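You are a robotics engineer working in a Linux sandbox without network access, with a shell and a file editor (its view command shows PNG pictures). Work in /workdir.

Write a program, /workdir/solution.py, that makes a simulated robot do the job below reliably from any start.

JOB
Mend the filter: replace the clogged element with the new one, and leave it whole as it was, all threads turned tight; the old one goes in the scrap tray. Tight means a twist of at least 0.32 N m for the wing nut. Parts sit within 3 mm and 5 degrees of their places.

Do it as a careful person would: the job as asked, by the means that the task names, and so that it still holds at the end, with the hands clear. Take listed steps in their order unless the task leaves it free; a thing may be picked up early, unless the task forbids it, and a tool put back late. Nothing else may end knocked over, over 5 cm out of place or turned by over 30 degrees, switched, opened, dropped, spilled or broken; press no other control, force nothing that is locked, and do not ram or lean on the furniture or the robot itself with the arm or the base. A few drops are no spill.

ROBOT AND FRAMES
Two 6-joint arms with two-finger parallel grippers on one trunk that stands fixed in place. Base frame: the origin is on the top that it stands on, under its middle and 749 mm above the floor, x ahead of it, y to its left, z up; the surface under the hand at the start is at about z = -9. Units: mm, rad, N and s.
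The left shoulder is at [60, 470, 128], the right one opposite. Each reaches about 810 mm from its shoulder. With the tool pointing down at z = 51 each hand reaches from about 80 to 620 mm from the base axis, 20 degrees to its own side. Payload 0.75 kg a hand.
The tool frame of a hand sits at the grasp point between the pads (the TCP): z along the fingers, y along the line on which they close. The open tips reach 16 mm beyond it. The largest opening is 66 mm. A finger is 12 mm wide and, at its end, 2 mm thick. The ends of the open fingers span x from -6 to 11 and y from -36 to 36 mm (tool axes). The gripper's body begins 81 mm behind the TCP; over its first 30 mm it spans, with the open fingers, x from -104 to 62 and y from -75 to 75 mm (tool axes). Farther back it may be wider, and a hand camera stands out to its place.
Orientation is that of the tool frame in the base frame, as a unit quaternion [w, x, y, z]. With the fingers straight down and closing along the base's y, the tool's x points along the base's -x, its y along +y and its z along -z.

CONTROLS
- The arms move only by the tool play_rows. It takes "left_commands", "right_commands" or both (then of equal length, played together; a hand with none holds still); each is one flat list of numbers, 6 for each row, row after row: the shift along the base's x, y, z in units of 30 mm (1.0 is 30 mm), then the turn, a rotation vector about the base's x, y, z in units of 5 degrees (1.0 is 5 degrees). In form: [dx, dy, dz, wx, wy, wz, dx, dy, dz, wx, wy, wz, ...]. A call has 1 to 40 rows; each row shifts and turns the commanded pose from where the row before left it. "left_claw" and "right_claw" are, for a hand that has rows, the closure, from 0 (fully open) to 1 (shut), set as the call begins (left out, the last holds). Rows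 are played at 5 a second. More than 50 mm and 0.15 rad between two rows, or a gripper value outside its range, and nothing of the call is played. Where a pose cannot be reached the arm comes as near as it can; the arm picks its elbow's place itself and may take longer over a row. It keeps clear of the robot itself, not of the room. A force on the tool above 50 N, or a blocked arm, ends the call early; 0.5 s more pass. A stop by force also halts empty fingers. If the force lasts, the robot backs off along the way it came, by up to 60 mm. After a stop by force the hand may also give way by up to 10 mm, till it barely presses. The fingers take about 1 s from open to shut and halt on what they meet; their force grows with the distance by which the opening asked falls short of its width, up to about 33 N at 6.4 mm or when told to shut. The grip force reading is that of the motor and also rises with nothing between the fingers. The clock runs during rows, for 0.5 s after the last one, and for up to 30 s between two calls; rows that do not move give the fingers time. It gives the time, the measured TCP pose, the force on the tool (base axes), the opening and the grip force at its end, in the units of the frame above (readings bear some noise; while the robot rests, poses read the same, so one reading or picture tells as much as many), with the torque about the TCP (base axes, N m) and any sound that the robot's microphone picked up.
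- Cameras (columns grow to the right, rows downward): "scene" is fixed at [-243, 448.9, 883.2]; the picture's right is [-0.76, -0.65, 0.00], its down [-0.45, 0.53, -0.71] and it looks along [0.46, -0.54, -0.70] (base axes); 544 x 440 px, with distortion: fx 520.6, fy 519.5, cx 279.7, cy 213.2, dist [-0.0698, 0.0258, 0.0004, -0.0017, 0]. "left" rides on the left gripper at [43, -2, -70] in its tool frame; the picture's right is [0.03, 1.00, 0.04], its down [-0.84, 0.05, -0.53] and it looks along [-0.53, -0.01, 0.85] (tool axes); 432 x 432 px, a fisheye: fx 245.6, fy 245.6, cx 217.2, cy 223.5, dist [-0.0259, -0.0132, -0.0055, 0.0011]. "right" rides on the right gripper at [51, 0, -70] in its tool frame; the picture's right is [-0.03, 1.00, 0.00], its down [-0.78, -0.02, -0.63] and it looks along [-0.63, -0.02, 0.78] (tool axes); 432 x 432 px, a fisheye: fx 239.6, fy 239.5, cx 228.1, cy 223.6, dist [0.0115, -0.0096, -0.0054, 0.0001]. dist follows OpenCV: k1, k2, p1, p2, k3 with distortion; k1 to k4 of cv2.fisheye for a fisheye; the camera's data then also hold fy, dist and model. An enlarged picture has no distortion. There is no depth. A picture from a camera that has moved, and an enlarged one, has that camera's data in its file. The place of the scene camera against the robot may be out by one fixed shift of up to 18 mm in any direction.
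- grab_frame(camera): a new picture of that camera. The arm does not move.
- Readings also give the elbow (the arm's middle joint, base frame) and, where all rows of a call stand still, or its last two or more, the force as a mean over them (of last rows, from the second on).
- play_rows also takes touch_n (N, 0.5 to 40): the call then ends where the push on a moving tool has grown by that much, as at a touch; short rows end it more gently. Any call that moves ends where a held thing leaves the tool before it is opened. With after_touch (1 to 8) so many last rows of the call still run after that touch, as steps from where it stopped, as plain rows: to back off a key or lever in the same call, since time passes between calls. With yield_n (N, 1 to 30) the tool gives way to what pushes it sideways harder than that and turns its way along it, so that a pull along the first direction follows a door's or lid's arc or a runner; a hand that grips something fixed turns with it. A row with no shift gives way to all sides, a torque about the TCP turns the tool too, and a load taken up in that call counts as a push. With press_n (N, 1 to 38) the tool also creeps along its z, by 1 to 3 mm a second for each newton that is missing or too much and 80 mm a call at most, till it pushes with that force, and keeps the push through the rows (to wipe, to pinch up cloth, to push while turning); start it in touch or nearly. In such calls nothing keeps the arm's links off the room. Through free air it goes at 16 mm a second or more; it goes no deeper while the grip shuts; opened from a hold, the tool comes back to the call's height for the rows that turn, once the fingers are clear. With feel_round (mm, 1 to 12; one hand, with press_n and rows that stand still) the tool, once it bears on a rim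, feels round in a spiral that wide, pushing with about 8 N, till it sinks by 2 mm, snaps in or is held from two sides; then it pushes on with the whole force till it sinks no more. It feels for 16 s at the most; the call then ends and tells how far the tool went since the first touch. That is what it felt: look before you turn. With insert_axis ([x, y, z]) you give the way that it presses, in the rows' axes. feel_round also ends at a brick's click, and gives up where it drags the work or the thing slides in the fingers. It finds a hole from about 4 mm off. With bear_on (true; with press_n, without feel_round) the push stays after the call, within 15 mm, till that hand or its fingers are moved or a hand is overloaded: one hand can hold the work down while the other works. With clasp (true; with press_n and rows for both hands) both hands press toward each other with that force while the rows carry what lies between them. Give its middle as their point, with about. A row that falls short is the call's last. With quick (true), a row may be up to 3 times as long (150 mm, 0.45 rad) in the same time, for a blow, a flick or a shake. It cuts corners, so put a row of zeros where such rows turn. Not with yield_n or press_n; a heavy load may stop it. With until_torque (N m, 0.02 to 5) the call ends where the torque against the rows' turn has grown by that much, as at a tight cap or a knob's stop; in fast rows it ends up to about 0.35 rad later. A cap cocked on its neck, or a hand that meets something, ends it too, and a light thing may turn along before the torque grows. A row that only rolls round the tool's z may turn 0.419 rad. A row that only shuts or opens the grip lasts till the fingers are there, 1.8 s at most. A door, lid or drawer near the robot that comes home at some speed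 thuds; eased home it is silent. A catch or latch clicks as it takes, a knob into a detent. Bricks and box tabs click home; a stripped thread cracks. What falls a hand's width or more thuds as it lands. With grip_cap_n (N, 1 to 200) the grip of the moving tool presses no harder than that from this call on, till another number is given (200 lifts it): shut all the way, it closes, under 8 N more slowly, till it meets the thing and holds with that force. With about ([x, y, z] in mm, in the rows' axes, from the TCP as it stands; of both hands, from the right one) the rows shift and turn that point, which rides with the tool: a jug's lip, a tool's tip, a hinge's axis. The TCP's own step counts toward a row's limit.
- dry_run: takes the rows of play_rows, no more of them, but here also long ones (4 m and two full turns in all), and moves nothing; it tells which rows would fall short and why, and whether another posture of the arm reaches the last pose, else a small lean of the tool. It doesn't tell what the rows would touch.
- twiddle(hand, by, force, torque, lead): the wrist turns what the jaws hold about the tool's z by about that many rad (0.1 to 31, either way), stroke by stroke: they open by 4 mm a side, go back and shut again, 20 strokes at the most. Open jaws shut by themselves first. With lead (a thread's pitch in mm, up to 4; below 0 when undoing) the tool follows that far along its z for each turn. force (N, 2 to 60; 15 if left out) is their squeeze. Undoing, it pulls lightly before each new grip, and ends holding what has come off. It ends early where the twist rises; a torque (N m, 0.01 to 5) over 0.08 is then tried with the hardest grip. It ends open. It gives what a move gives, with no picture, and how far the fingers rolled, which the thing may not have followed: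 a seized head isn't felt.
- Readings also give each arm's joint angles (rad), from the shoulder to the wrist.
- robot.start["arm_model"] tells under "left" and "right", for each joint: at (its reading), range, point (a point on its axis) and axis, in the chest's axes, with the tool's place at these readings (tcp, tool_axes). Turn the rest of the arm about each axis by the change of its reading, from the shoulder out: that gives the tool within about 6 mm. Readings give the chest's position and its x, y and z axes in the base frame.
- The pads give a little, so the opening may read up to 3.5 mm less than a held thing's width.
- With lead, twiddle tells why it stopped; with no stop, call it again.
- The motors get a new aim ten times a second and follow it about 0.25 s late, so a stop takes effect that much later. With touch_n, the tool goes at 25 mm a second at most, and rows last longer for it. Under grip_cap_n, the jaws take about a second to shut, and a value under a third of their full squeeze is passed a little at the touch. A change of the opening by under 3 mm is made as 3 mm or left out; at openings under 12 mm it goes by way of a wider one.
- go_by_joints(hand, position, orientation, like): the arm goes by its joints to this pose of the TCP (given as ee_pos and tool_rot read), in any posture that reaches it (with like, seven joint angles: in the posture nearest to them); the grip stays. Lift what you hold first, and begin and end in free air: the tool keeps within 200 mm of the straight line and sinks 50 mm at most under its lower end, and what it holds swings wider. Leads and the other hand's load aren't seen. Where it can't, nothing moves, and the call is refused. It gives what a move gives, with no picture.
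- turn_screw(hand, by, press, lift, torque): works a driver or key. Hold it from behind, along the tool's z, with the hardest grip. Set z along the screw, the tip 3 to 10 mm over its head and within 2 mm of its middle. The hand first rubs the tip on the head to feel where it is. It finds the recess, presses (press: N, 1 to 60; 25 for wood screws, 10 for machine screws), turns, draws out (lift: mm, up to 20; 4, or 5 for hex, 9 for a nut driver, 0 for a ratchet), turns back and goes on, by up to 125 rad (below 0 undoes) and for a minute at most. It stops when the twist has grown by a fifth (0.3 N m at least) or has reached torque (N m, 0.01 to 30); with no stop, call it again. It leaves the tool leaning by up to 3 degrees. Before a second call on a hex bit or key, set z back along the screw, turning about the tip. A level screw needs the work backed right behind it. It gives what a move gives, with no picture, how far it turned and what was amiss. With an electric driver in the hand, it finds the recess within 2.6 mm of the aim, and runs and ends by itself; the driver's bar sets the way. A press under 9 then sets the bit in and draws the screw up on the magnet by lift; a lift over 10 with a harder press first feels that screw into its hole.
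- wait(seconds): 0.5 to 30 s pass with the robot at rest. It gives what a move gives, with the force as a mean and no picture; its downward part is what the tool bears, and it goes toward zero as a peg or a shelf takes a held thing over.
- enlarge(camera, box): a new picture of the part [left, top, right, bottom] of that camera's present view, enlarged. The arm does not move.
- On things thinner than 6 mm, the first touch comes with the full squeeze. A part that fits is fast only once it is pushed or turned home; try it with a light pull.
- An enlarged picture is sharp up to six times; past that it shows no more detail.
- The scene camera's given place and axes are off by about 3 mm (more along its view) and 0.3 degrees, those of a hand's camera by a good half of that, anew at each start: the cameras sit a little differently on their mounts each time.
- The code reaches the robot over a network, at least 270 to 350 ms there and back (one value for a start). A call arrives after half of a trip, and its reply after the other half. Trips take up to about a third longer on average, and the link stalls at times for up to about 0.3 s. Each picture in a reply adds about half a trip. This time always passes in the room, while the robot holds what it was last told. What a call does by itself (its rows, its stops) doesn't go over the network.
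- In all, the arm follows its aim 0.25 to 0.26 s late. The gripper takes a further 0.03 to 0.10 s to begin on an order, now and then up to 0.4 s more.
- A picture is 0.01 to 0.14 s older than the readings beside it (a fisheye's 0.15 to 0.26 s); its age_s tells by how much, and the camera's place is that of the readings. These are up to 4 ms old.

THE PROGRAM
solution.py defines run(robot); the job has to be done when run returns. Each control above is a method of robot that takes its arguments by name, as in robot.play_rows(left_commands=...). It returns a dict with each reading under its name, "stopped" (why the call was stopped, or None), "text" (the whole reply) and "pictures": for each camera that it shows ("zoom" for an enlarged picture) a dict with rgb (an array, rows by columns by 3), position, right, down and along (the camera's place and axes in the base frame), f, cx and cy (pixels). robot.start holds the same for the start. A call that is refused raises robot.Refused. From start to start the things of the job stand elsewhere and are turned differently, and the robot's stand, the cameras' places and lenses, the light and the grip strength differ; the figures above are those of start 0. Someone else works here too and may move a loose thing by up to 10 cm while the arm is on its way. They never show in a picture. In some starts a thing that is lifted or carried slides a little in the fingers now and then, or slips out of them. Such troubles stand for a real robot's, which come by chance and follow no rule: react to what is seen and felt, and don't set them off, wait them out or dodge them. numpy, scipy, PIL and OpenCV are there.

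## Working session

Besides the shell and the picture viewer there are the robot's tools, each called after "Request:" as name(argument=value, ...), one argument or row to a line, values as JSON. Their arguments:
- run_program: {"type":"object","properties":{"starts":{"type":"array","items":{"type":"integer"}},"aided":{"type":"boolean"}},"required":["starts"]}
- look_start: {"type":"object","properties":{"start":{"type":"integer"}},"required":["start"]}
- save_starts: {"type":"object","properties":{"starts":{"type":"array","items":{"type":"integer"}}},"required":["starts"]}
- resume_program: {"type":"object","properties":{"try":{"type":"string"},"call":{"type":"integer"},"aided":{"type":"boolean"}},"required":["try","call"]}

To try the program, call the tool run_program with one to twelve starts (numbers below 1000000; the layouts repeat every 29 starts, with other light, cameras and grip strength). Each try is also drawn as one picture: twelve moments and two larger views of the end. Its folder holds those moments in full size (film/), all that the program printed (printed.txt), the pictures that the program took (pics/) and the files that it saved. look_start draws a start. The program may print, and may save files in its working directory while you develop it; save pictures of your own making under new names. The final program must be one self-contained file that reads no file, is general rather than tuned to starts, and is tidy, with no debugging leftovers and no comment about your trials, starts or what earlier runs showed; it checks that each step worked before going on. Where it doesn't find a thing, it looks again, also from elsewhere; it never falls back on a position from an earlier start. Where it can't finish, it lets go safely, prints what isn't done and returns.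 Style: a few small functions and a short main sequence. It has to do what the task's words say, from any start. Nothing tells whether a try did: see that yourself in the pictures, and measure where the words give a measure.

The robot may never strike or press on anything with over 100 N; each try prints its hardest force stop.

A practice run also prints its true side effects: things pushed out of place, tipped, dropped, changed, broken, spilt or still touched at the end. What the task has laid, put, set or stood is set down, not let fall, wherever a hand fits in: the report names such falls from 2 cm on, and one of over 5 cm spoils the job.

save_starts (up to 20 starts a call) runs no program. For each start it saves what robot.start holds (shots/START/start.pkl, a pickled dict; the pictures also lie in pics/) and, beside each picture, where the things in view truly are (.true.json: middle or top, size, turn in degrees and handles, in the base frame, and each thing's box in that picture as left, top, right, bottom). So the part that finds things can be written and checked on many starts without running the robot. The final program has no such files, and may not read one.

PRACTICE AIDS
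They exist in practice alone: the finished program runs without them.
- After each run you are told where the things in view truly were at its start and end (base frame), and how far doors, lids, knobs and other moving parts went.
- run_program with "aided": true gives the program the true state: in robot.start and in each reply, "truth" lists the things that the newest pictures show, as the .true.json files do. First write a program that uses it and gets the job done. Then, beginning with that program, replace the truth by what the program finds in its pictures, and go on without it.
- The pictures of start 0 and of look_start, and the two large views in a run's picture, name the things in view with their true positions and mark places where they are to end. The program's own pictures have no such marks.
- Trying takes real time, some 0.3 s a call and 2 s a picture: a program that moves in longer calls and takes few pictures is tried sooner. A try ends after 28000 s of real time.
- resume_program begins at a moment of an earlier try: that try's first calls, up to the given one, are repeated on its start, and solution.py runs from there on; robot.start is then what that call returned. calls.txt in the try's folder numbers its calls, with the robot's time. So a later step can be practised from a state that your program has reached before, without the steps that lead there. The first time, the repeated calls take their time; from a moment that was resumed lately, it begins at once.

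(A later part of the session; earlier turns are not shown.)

View /workdir/v/m.png

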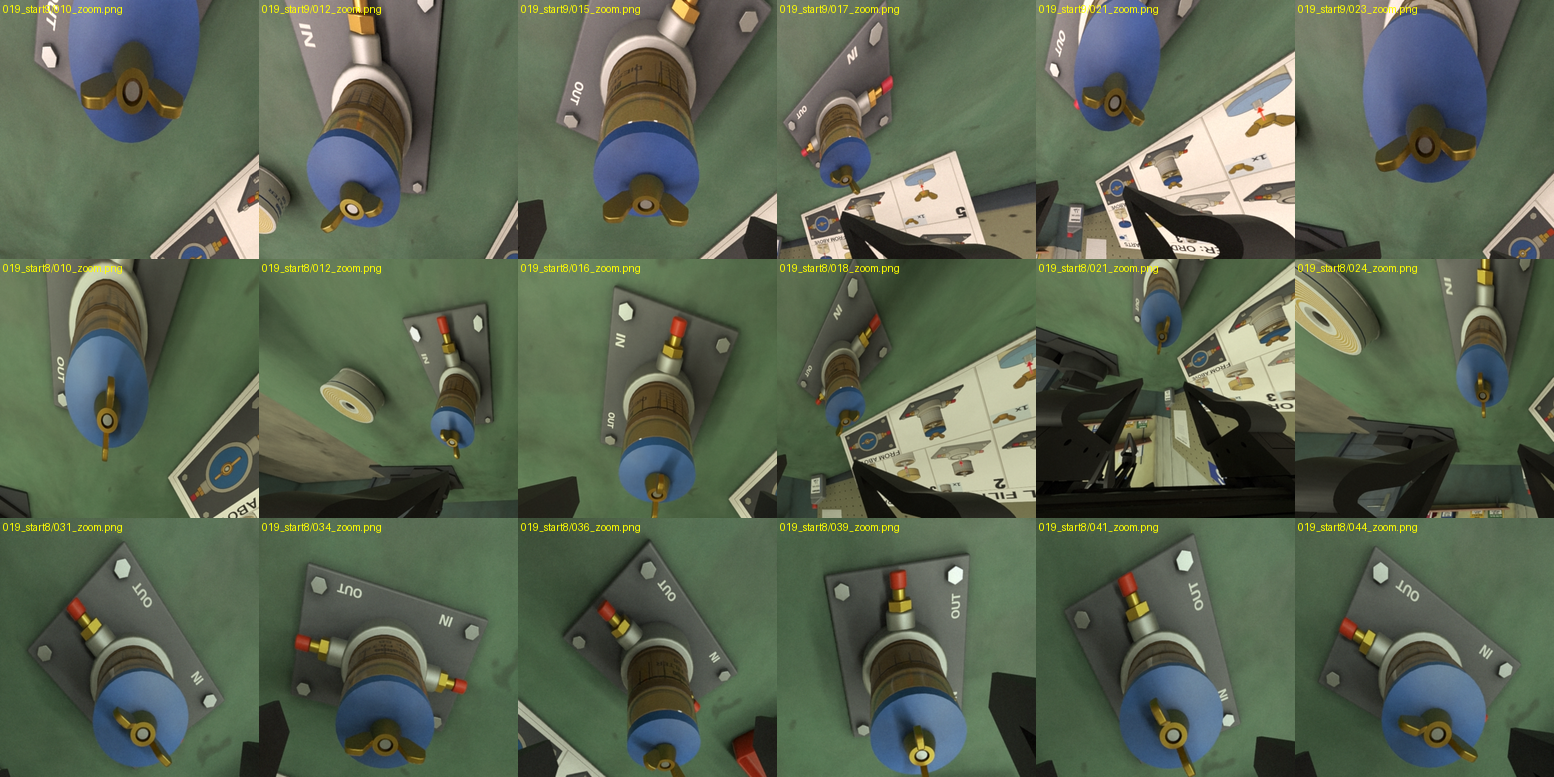

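```bash
cd /workdir && wc -l src/*.py && cat mk.sh && cat src/a_geom.py src/b_view.py src/c_shapes.py
```

```text
   78 src/a_geom.py
   98 src/b_view.py
  115 src/c_shapes.py
  186 src/d_arm.py
  116 src/e_cal.py
  144 src/f_bench.py
  174 src/g_hand.py
   86 src/h_nut.py
   92 src/i_main.py
 1089 total
cd /workdir; cat src/*.py dev/dbg.py > solution.py; python3 -B -c "import solution"
"""Replaces the clogged element of the diesel filter. Lengths are in mm, angles in rad."""
import itertools

import cv2
import numpy as np
from scipy import ndimage
from scipy.optimize import least_squares
from scipy.spatial.transform import Rotation

X, Y, Z = np.eye(3)


class Trouble(Exception):
    """A step did not work."""


# ---------------------------------------------------------------- poses

def rot(vector):
    return Rotation.from_rotvec(vector).as_matrix()


def rotvec(matrix):
    return Rotation.from_matrix(matrix).as_rotvec()


def pose(place=(0, 0, 0), axes=np.eye(3)):
    result = np.eye(4)
    result[:3, :3], result[:3, 3] = axes, place
    return result


def axes_pose(place, axes):
    """The pose with the given, slightly rounded, x, y and z axes."""
    return pose(place, Rotation.from_matrix(np.transpose(axes)).as_matrix())


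def turn(vector):
    return pose(axes=rot(vector))


def step_pose(step):
    return pose(step[:3], rot(step[3:6]))


def step_of(change):
    return np.r_[change[:3, 3], rotvec(change[:3, :3])]


def raised(frame, height):
    return pose(Z * height) @ frame


def heading(vector):
    return np.arctan2(vector[1], vector[0])


def level(frame):
    return pose(frame[:3, 3], rot(Z * heading(frame[:, 0])))


def apply(frame, points):
    return np.asarray(points) @ frame[:3, :3].T + frame[:3, 3]


def norm(vectors):
    return np.linalg.norm(vectors, axis=-1)


def unit(vectors):
    return vectors / np.maximum(norm(vectors), 1e-9)[..., None]


def wrap(angle, period=2 * np.pi):
    return (angle + period / 2) % period - period / 2


inv = np.linalg.inv


# ---------------------------------------------------------------- pictures

class View:
    """A picture with its lens and the pose of its camera."""

    def __init__(self, picture, gains=1.0):
        self.lens = picture
        self.image = cv2.GaussianBlur(np.asarray(picture["rgb"], np.float32), (0, 0), 0.7) * np.float32(gains)
        self.camera = axes_pose(picture["position"], [picture[k] for k in ("right", "down", "along")])

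    def project(self, points):
        lens, local = self.lens, apply(inv(self.camera), points)
        flat = local[..., :2] / np.maximum(local[..., 2:], 1e-3)
        radius = np.maximum(norm(flat), 1e-9)[..., None]
        if lens.get("model") == "fisheye":
            angle = np.arctan(radius)
            flat = flat / radius * angle * np.polyval([*lens["dist"][::-1], 1], np.minimum(angle, 1.1) ** 2)
        elif "dist" in lens:
            flat = flat * np.polyval([lens["dist"][1], lens["dist"][0], 1], np.minimum(radius, 1) ** 2)
        return flat * [lens["f"], lens.get("fy", lens["f"])] + [lens["cx"], lens["cy"]]

    def sample(self, pixels):
        """The colours at these pixels; NaN outside the picture."""
        at = [pixels[..., 1], pixels[..., 0]]
        return np.stack([ndimage.map_coordinates(self.image[..., c], at, order=1, cval=np.nan) for c in range(3)], -1)

    def tinge(self, points, tint):
        """How strongly the picture has this tint at these points, whatever its brightness; 0 outside it."""
        colours = self.sample(self.project(points))
        return np.nan_to_num(colours @ tint / (colours.mean(-1) + 20))


def edge_offsets(view, pixels, normals, tints, reach):
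    """For each pixel: how far along its normal the likeliest edge lies, and how clear that is (0 to 1)."""
    steps = np.arange(-2 * reach - 2, 2 * reach + 2.1, 0.5)
    line = pixels[:, None] + steps[:, None] * normals[:, None]
    beside = (normals[:, ::-1] * [1, -1])[:, None]
    colours = np.mean([view.sample(line + k * beside) for k in (-1.5, 0, 1.5)], 0)
    fall = np.nan_to_num(colours[:, :-4] - colours[:, 4:])
    signal = np.where(tints.any(1)[:, None], np.einsum("nkc,nc->nk", fall, tints), norm(fall) / 2)
    before, middle, after = signal[:, :-2], signal[:, 1:-1], signal[:, 2:]
    peaks = (middle > before) & (middle >= after) & (middle > 2)
    places = steps[3:-3] + 0.25 * (after - before) / np.maximum(2 * middle - before - after, 1e-6) * peaks
    best = np.argmax(peaks * np.sqrt(np.abs(middle)) * np.exp(-0.5 * (places / reach) ** 2), 1)
    best = np.arange(len(best)), best
    return places[best], peaks[best] * np.clip((middle[best] - 2) / 5, 0, 1)


def fit(view, outline, guess, slack, reach=4.0):
    """Slides an outline from its guessed pose onto the edges of the picture.

    slack: how far the guess may be off along and about its own axes; reach: how far to seek edges.
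    Returns the pose, the weight matrix of that measurement and the share of the outline that was seen.
    """
    frame, stiffness = guess, np.diag(1 / np.square(slack))
    for stage in range(9):
        points, tangents, tints = outline(apply(inv(frame), view.camera[:3, 3]))
        pixels = view.project(apply(frame, points))
        normals = unit(view.project(apply(frame, points + 0.1 * tangents)) - pixels)[:, ::-1] * [-1, 1]
        slopes = np.transpose([((view.project(apply(frame @ step_pose(step), points)) - pixels) * normals).sum(1)
                               for step in np.eye(6) * 1e-4]) / 1e-4
        width = max(1.5, reach * np.median(norm(slopes[:, :3])) * 0.65 ** stage)
        offsets, clear = edge_offsets(view, pixels, normals, tints, width)
        step = np.zeros(6)
        for _ in range(5):
            weights = clear / (1 + ((offsets - slopes @ step) / (0.7 * width)) ** 2) ** 2 / (0.5 * width) ** 2
            weight = slopes.T * weights @ slopes
            pull = slopes.T @ (weights * offsets) - stiffness @ step_of(inv(guess) @ frame)
            step = np.linalg.solve(weight + stiffness, pull)
        frame = frame @ step_pose(step)
    view.dbg = pixels, normals, offsets, clear, slopes @ step  # DEBUG
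    return frame, weight, np.mean(clear * (np.abs(offsets - slopes @ step) < 1.2))


def scores(view, outline, frames, gap=3.0):
    """How well (-1 to 1) the colours on both sides of the outline suit each of these neighbouring poses."""
    edge = outline(apply(inv(frames[len(frames) // 2]), view.camera[:3, 3]))
    points, tangents, tints = edge[:, ::1 + edge.shape[1] // 90]
    outward = gap * np.cross(tangents, Z)
    inner, outer = (view.sample(view.project(side @ frames[:, :3, :3].transpose(0, 2, 1) + frames[:, None, :3, 3]))
                    for side in (points - outward, points + outward))
    contrast = np.nan_to_num(((inner - outer) * tints).sum(-1))
    return np.mean(contrast / (np.abs(contrast) + 8), 1)


def grid(reach, spacing):
    """Level offsets within a circle."""
    line = np.arange(-(reach // spacing), reach // spacing + 1) * spacing
    offsets = np.array(list(itertools.product(line, line, [0.0])))
    return offsets[norm(offsets) <= reach]


def shifted(frame, offsets):
    frames = np.tile(frame, (len(offsets), 1, 1))
    frames[:, :3, 3] += offsets
    return frames


# ---------------------------------------------------------------- outlines
# An outline maps the place of the eye to edge points, their tangents (the thing lies on their left)
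# and tints: the mix of red, green and blue in which the thing exceeds what lies beside it.

ANY, BRIGHT, DARK = (0, 0, 0), (0.2, 0.2, 0.2), (-0.3, -0.3, -0.3)
NOT_GREEN, BLUE, BRASS, AMBER = (0.5, -1, 0.5), (-0.3, -0.7, 1), (0.7, 0.1, -0.6), (0.9, -0.3, -0.5)


def edges(starts, ends, tint):
    return np.array([(starts + ends) / 2, unit(ends - starts), np.broadcast_to(tint, starts.shape)])


def path(corners, tint, spacing=3.0):
    sides = [np.linspace(a, b, 2 + int(norm(np.subtract(b, a)) / spacing)) for a, b in zip(corners, corners[1:])]
    return np.hstack([edges(side[:-1], side[1:], tint) for side in sides])


def circle(radius, height, tint, count=72, centre=(0, 0)):
    angles = np.linspace(0, 2 * np.pi, count + 1)
    points = np.c_[radius * np.cos(angles), radius * np.sin(angles), 0 * angles] + [*centre, height]
    return edges(points[:-1], points[1:], tint)


def facing(rim, eye):
    """Which of the walls under a level rim the eye sees."""
    return ((eye - rim[0]) * np.cross(rim[1], Z)).sum(1) > 0


def silhouette(rim, depth, eye):
    """The outline of an upright prism: its top rim, or its foot where the wall shows."""
    rim[0, facing(rim, eye), 2] -= depth
    return rim


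def unhidden(outline, eye, radius, top):
    """The part of an outline that a cylinder round the z axis does not hide."""
    points, sight = outline[0], eye - outline[0]
    nearest = -(points * sight)[:, :2].sum(1) / np.maximum(norm(sight[:, :2]) ** 2, 1e-9)
    nearest = np.clip(nearest, 0, np.maximum((top - points[:, 2]) / sight[:, 2], 0))
    return outline[:, norm((points + sight * nearest[:, None])[:, :2]) > radius]


def base_outline(eye, hidden=(31, 134)):
    """The plate, its bolts and the seat, at nominal size; the origin is on the table under the stud."""
    plate = path([(75, 55, 5), (-75, 55, 5), (-75, -55, 5), (75, -55, 5), (75, 55, 5)], NOT_GREEN)
    hexagon = [(6.24 * np.cos(a), 6.24 * np.sin(a), 12.1) for a in np.arange(7) * np.pi / 3]
    tops = [path(np.add(hexagon, (x, y, 0)), BRIGHT, 4) for x in (-63.1, 63.1) for y in (-43.1, 43.1)]
    return unhidden(np.hstack([silhouette(plate, 3.4, eye), circle(34.3, 35.7, BRIGHT, 36), *tops]), eye, *hidden)


def filter_outline(eye):
    return np.hstack([base_outline(eye), silhouette(circle(29, 128.9, BLUE, 120), 8.9, eye)])


def scaled(outline, scale):
    return lambda eye: outline(eye / scale) * np.array([scale, 1, 1])[:, None, None]


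def fingers_outline(width):
    finger = np.add([(12.2, 10.46, -4.1), (8.3, 1.5, 15.75), (8.3, -0.05, 15.75), (-1.5, -0.16, 15.5),
                     (-17.85, 4.42, -29.1)], Y * width / 2)
    both = np.hstack([path(finger, DARK, 1), path(finger[::-1] * [1, -1, 1], DARK, 1)])
    return lambda eye: both


def cover_outline(eye):
    return silhouette(circle(29, 8.9, BLUE, 120), 8.9, eye)


def wing_outline(eye, way):
    profile = np.array([(7.7, 14.4), (12.15, 23.45), (13.95, 24.2), (19.5, 24.45), (21.2, 21.7), (21.8, 15.4)])
    side, half_turn = np.insert(profile, 1, -1.85, 1), np.array([way, way, 1])
    seen = np.flatnonzero(((eye * half_turn - side[1:]) * np.cross(np.diff(side, axis=0), Y)).sum(1) > 0)
    side = side[seen.min(initial=2):seen.max(initial=2) + 2]
    return path(np.vstack([side, side[::-1] * [1, -1, 1]]) * half_turn, BRASS, 1.5)


def nut_outline(eye):
    foot = near_half(circle(9.4, 0, BRASS, 36), eye)
    return np.hstack([circle(7.1, 13.4, BRASS, 36), circle(4.35, 13.4, np.negative(BRASS), 24),
                      foot[:, np.abs(foot[0, :, 1]) > 3], wing_outline(eye, 1), wing_outline(eye, -1)])


def flanks(eye, low, high, tint, radius):
    """The two upright edges of a cylinder."""
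    bearing, half = np.arctan2(eye[1], eye[0]), np.arccos(min(radius / max(norm(eye[:2]), 1), 0.99))
    left, right = (rot(Z * (bearing + angle)) @ X * radius for angle in (-half, half))
    return np.hstack([path([left + Z * high, left + Z * low], tint), path([right + Z * low, right + Z * high], tint)])


def near_half(rim, eye):
    return rim[:, facing(rim, eye)]


def ring_outline(eye):
    return np.hstack([silhouette(circle(29, 25.3, AMBER, 120), 25.3, eye), flanks(eye, 2, 23, AMBER, 29),
                      near_half(circle(25.3, 25.3, np.negative(AMBER)), eye)])


def element_outline(eye, rim, pleats):
    top = circle(29, 56.7, rim, 90)
    top[2, facing(top, eye)] = BRIGHT
    return np.hstack([top, circle(26.25, 57.8, pleats, 48), circle(11, 57.8, np.negative(pleats), 30),
                      circle(5.15, 54.7, DARK, 16), near_half(circle(29, 1.3, ANY, 90), eye),
                      flanks(eye, 8, 46, ANY, 28.5)])


def old_outline(eye):
    return element_outline(eye, ANY, DARK)


def new_outline(eye):
    return element_outline(eye, BRIGHT, BRASS)
```

```bash
cd /workdir && cat src/d_arm.py src/e_cal.py
```

```text
# ---------------------------------------------------------------- arms

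DOWN = np.diag([-1.0, 1.0, -1.0])
TIP = 16.0
LINK_WEIGHTS = 7.8, 7.4, 6.9
SAG = np.array([0, 3.6, 0, 2.2, 0, 0, 0]) / 1000
FRICTION = np.array([5.2, 9, 0, 6.5, 0.7, 1, 4.5]) / 1000


class Arm:
    """One arm, driven in true poses: it corrects for its joints' offsets, sag and friction."""

    def __init__(self, robot, side):
        self.robot, self.side = robot, side
        self.model = {key: np.array(value) for key, value in robot.start["arm_model"][side].items()}
        self.chest = pose(robot.start["chest position"])
        self.shoulder = apply(self.chest, self.model["point"][1])
        self.home = self.shoulder * [1, 0.75, 0] + [190, 0, 330]
        self.sense = np.sign(self.model["axis"][6] @ self.model["tool_axes"][2])
        self.errors = np.zeros(14)
        self.part = None
        self.bias = np.zeros(7)
        self.note(robot.start)
        self.hold_still()
        first = View(robot.start["pictures"][side])
        self.mount = inv(self.tool) @ first.camera
        fingers = np.vstack([grid(5, 0.5) + (12, y, -25) for y in (-50, 50)])
        grey = np.nanmedian(first.sample(first.project(apply(self.tool, fingers))), 0) + 5
        self.gains = np.clip(grey.mean() / grey, 0.8, 1.25)

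    def chain(self, joints):
        """The tool's pose, and a point on each joint's axis and that axis."""
        frames = [self.chest]
        for point, axes in zip(self.model["point"], rot(self.model["axis"] * (joints - self.model["at"])[:, None])):
            frames.append(frames[-1] @ pose(point - axes @ point, axes))
        points = np.array([apply(f, p) for f, p in zip(frames, self.model["point"])])
        axes = np.array([f[:3, :3] @ a for f, a in zip(frames, self.model["axis"])])
        return frames[-1] @ axes_pose(self.model["tcp"], self.model["tool_axes"]), points, axes

    def load(self, joints):
        """The torque of the arm's own weight on each joint."""
        tool, points, axes = self.chain(joints)
        middles = points[[1, 3]].mean(0), points[[3, 5]].mean(0), apply(tool, (-10, 0, -130))
        return sum((np.cross(middle - points, -Z * weight) * axes).sum(1) * (np.arange(7) <= last) / 1000
                   for middle, weight, last in zip(middles, LINK_WEIGHTS, (1, 3, 6)))

    def bend(self, joints):
        """By how much the joints truly stand off these readings."""
        return self.errors[:7] + self.errors[7:] * self.load(joints)

    def true_pose(self, joints):
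        return self.chain(joints + self.bend(joints))[0]

    def solve(self, target, joints):
        """The joint angles near the given ones that put the chain's tool at the target."""
        for _ in range(30):
            tool, points, axes = self.chain(joints)
            miss = np.r_[target[:3, 3] - tool[:3, 3], 200 * rotvec(target[:3, :3] @ tool[:3, :3].T)]
            if norm(miss) < 0.01:
                return joints
            step = np.linalg.lstsq(np.c_[np.cross(axes, tool[:3, 3] - points), 200 * axes].T, miss, rcond=1e-6)[0]
            joints = joints + step * min(1, 0.3 / np.abs(step).max())
        raise Trouble(f"the {self.side} arm does not reach {target[:3, 3].round()}")

    def note(self, reply):
        w, x, y, z = reply[self.side + "_tool_rot"]
        read = pose(reply[self.side + "_ee_pos"], Rotation.from_quat([x, y, z, w]).as_matrix())
        self.joints = self.solve(read, np.array(reply[self.side + "_joint angles"]))
        self.tool = self.true_pose(self.joints)
        self.width = reply[self.side + "_width"]
        self.push = reply[self.side + "_contact_force"][2]
        self.twist = reply[self.side + "_ft_torque"][2]
        self.reply = reply

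    def hold_still(self):
        """Commands the present pose outright, so that the rows that follow start from a known command."""
        self.aim = self.joints - SAG * self.load(self.joints)
        tool = self.chain(self.aim)[0]
        orientation = np.roll(Rotation.from_matrix(tool[:3, :3]).as_quat(), 1)
        self.note(self.robot.go_by_joints(hand=self.side, position=tool[:3, 3].tolist(),
                                          orientation=orientation.tolist(), like=self.aim.tolist()))

    def play(self, aims, **options):
        """Sends the motors through these joint angles, one to a row."""
        poses, rows = [self.chain(aim)[0] for aim in [self.aim, *aims]], []
        for a, b in zip(poses, poses[1:]):
            row = np.r_[(b - a)[:3, 3] / 30, np.degrees(rotvec(b[:3, :3] @ a[:3, :3].T)) / 5]
            count = 1 + int(max(norm(row[:3]), norm(row[3:])) / 1.65)
            rows += [row / count] * count
        for first in range(0, len(rows), 40):
            commands = {self.side + "_commands": np.ravel(rows[first:first + 40]).tolist()}
            self.note(self.robot.play_rows(**commands, **options))
            if reason := self.reply["stopped"]:
                self.hold_still()
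                raise Trouble(reason)
        self.aim = aims[-1]

    def roll_to(self, target):
        """How far the wrist has to turn for this pose."""
        return self.sense * (wrap(self.solve(target, self.joints)[6] - self.errors[6]) - self.joints[6])

    def course(self, target, pace):
        """The joint readings along the straight way to a pose, and the share of the way at each."""
        roll = self.roll_to(target)
        shift = (target - self.tool)[:3, 3]
        swing = rotvec(target[:3, :3] @ rot(-Z * roll) @ self.tool[:3, :3].T)
        count = 1 + int(1.5 * max(norm(shift), 200 * norm(swing + roll * target[:3, 2])) / pace)
        parts, course = np.polyval([-2, 3, 0, 0], np.linspace(0, 1, count + 1)), [self.joints]
        for part in parts[1:]:
            axes = rot(part * swing) @ self.tool[:3, :3] @ rot(Z * part * roll)
            true = self.solve(pose(self.tool[:3, 3] + part * shift, axes), course[-1])
            course.append(true - self.bend(true - self.bend(true)))
        return np.clip(course, *self.model["range"].T), parts

    def move(self, target, pace=26.0, free=True):
        """Moves the tool to a pose, leading each joint by its friction; learns from moves in free air."""
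        course, parts = self.course(target, pace)
        rates = np.diff(course, axis=0) / np.diff(parts)[:, None]
        leads = np.sign(rates) * (np.abs(rates) > 0.0012) * FRICTION
        aims = [joints + self.bias + lead - SAG * self.load(joints) for joints, lead in zip(course[1:], leads)]
        self.play(aims + aims[-1:] * 2)
        if free:
            self.bias = np.clip(self.bias + 0.4 * (course[-1] - self.joints), -0.012, 0.012)

    def settle(self, target, within=0.5, pace=26.0):
        """Moves to a pose in free air and corrects till the tool is there."""
        for allowed in within * np.linspace(1, 2, 12):
            swing = norm(rotvec(target[:3, :3] @ self.tool[:3, :3].T))
            if norm((target - self.tool)[:3, 3] * [1, 1, 0.5]) < allowed and swing < 0.02 * allowed:
                return
            self.move(target, pace)

    def lower(self, target, beyond=0.0):
        """Goes down to a pose or beyond it in short steps, till something bears the tool; returns the way left."""
        pushes, lead, left = [3.0], 0.0, (self.tool - target)[2, 3]
        while left > 1 - beyond and lead < 8:
            before, wanted = left, max(left - np.clip(left / 3, 2.5, 6), -beyond)
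            self.move(raised(target, wanted - lead), 5, free=False)
            left = (self.tool - target)[2, 3]
            LOW.append('%.1f/%.0f/%.0f' % (left, self.push, lead))  # DEBUG
            if left < before - 1:
                pushes.append(self.push)
            elif self.push > np.percentile(pushes, 30) + 7:
                break
            lead = max(0, lead + 0.4 * (left - wanted))
        print('    lower', *LOW[-7:]); LOW.clear()  # DEBUG
        return left

    def rise(self, height, pace=8.0):
        """Moves straight up; returns how far the tool followed."""
        before = self.tool
        self.move(raised(before, height), pace, free=False)
        return (self.tool - before)[2, 3]

    def roll(self, angle, pace=0.14):
        """Turns the wrist alone, clockwise from above; a push or pull on the tool stays."""
        aims = np.linspace(self.aim, self.aim + self.sense * angle * np.eye(7)[6], 2 + int(abs(angle) / pace))
        self.play([*aims[1:], aims[-1]])

    def claw(self, closure):
        self.play([self.aim] * 3, **{self.side + "_claw": closure})

    def hand(self, place, yaw=0.0, lean=0.0):
        """The pose with the fingers down, turned by yaw from the arm's heading and leaning outward."""
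        return pose(place, rot(Z * (heading(place - self.shoulder) + yaw)) @ rot(-Y * lean) @ DOWN)

    def reaches(self, tool):
        wrist = apply(tool, (0, 0, -200)) - self.shoulder
        return norm(wrist) < 588 and norm(wrist[:2]) > 170

    def look(self, points=None):
        """A picture of the hand's camera, enlarged onto these points if any are given."""
        if points is None:
            view = View(self.robot.grab_frame(camera=self.side)["pictures"][self.side], self.gains)
        else:
            whole = View(self.robot.start["pictures"][self.side])
            whole.camera = self.tool @ self.mount
            pixels, size = whole.project(points), len(whole.image)
            half = np.clip(np.ptp(pixels, axis=0).max() / 2, 36, 150)
            middle = np.clip((pixels.min(0) + pixels.max(0)) / 2, half, size - half)
            box = np.r_[middle - half, middle + half].astype(int).tolist()
            view = View(self.robot.enlarge(camera=self.side, box=box)["pictures"]["zoom"], self.gains)
        view.camera = self.tool @ self.mount
        return view


# ---------------------------------------------------------------- finding the filter, calibrating on it

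def hull(frame, radius, low, high):
    """Points round an upright cylinder."""
    return apply(frame, np.vstack([circle(radius, height, ANY, 12)[0] for height in (low, high)]))


def measure_mount(arm):
    """Corrects the camera's place on the hand by where it shows the fingers."""
    view = arm.look(hull(arm.tool, 40, -10, TIP))
    seen, _, share = fit(view, fingers_outline(arm.width), arm.tool, [2.5] * 3 + [0.003] * 3)
    share > 0.8 or print('mount', share, step_of(inv(arm.tool) @ seen))  # DEBUG
    if share > 0.6:
        arm.mount = inv(seen) @ view.camera
    return share > 0.6


def spot_filter(view, guess, reach, tilt):
    """The likeliest pose of the whole filter near a guess, as fit returns it."""
    covers = shifted(raised(guess, 120), grid(reach, 3.5))
    marks, found = scores(view, cover_outline, covers), []
    for _ in range(1 + int(reach / 80)):
        best = covers[marks.argmax()]
        marks[norm((covers - best)[:, :3, 3]) < 40] = -1
        cover = fit(view, cover_outline, best, [20, 20, 10, 0.01, 0.01, 0.01])[0]
        yaws = np.array([pose(-120 * Z, rot(Z * yaw)) for yaw in np.arange(-20, 20) * np.pi / 40])
        bases = np.vstack([cover @ turn(lean) @ yaws for lean in grid(tilt, 0.025)])
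        base = bases[scores(view, base_outline, bases).argmax()]
        found.append(fit(view, filter_outline, base, [20, 20, 30, 0.05, 0.05, 0.2]))
    return max(found, key=lambda result: result[2])


def calibrate(arms, sightings, base):
    """Fits the arms' errors to their sightings of the filter; returns its pose, its scale and the misfit."""
    def unpack(values):
        for arm, errors in zip(arms, values[5:].reshape(2, 14)):
            arm.errors = errors
        return pose(values[:3]) @ base @ turn(Z * values[3]), 1 + values[4]

    def misfits(values):
        frame, scale = unpack(values)
        cameras = [step_of(inv(arm.true_pose(joints) @ arm.mount) @ frame @ pose(seen[:3, 3] * scale, seen[:3, :3]))
                   for arm, joints, seen in sightings]
        return np.r_[np.ravel(np.divide(cameras, [0.3] * 3 + [0.0013] * 3)), values / spread]

    joint_spread = [0.02, 0.015, 1, 0.03, 0.06, 0.06, 0.06, 1, 0.002, 1, 0.008, 0.01, 0.01, 0.01]
    spread = np.array([30, 30, 15, 0.2, 0.1] + joint_spread * 2)
    result = least_squares(misfits, np.zeros(33), x_scale=spread, loss="soft_l1", f_scale=2, max_nfev=25)
    return *unpack(result.x), np.sqrt(np.mean(result.fun[:-33] ** 2))


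def within_reach(arm, place, yaw=0.0, lean=0.0):
    """A pose of the hand at this place, leaning more and turned less if the arm is too short otherwise."""
    for more in np.linspace(0, 1, 21):
        tool = arm.hand(place, yaw * (1 - 0.7 * more), lean + more * (1.2 - lean))
        if arm.reaches(tool):
            return tool
    raise Trouble(f"the {arm.side} arm does not reach {np.round(place)}")


def rest(arm):
    """Takes the hand up and out of the way, where it looks over the table."""
    arm.move(arm.hand(arm.home))


VIEWPOINTS = (((-10, 0, 250), 0, 0), ((-30, 45, 225), -0.7, 0), ((-90, 0, 225), 0, 0.35),
              ((-30, -45, 225), 0.7, 0), ((5, 0, 210), 0.3, 0), ((-5, 0, 205), -0.3, 0))


def sight_filter(arm, base):
    """Looks at the filter from several sides; returns the joints and the camera's pose against it for each."""
    sightings, guess = [], base
    for offset, yaw, lean in VIEWPOINTS:
        place = base[:3, 3] + arm.hand(base[:3, 3])[:3, :3] @ DOWN @ offset
        arm.settle(within_reach(arm, place, yaw, lean), within=3)
        view = arm.look(np.vstack([hull(guess, 95, 0, 0), hull(guess, 40, 130, 130)]))
        seen, _, share = spot_filter(view, guess, 60, 0.16)
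        share > 0.55 or print('sight', arm.side, share, seen[:3, 3])  # DEBUG
        if share > 0.55:
            sightings.append((arm, arm.joints, inv(seen) @ view.camera))
            guess = pose(seen[:3, 3], base[:3, :3])
    return sightings


def find_filter(robot, arms):
    """Roughly where the filter stands, from the first pictures or else from new ones."""
    def views():
        yield from (View(robot.start["pictures"][name]) for name in ("right", "left", "scene"))
        for arm, yaw in itertools.product(arms, (0, 0.5, -0.5)):
            arm.move(arm.hand(arm.tool[:3, 3], yaw))
            yield arm.look()

    for view in views():
        seen, _, share = spot_filter(view, pose(250 * X), 330, 0.16)
        if share > 0.65:
            eye = view.camera[:3, 3]
            place = eye + (seen[:3, 3] - eye) * eye[2] / (eye[2] - seen[2, 3])
            return pose(place, rot(Z * np.arctan2(seen[1, 0], seen[0, 0])))
    raise Trouble("the filter was not found")


def survey(robot, arms):
    """Calibrates both arms; returns the filter's pose and its size against the nominal one."""
    for arm in arms:
        rest(arm)
    base, sightings = find_filter(robot, arms), []
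    for arm in arms:
        measure_mount(arm)
        sightings += sight_filter(arm, base)
        arm.move(raised(arm.tool, 10))
        rest(arm)
    base, scale, misfit = calibrate(arms, sightings, base)
    print('cal', base[:3, 3], np.round([58 * scale, misfit], 2))  # DEBUG
    return base, scale
```

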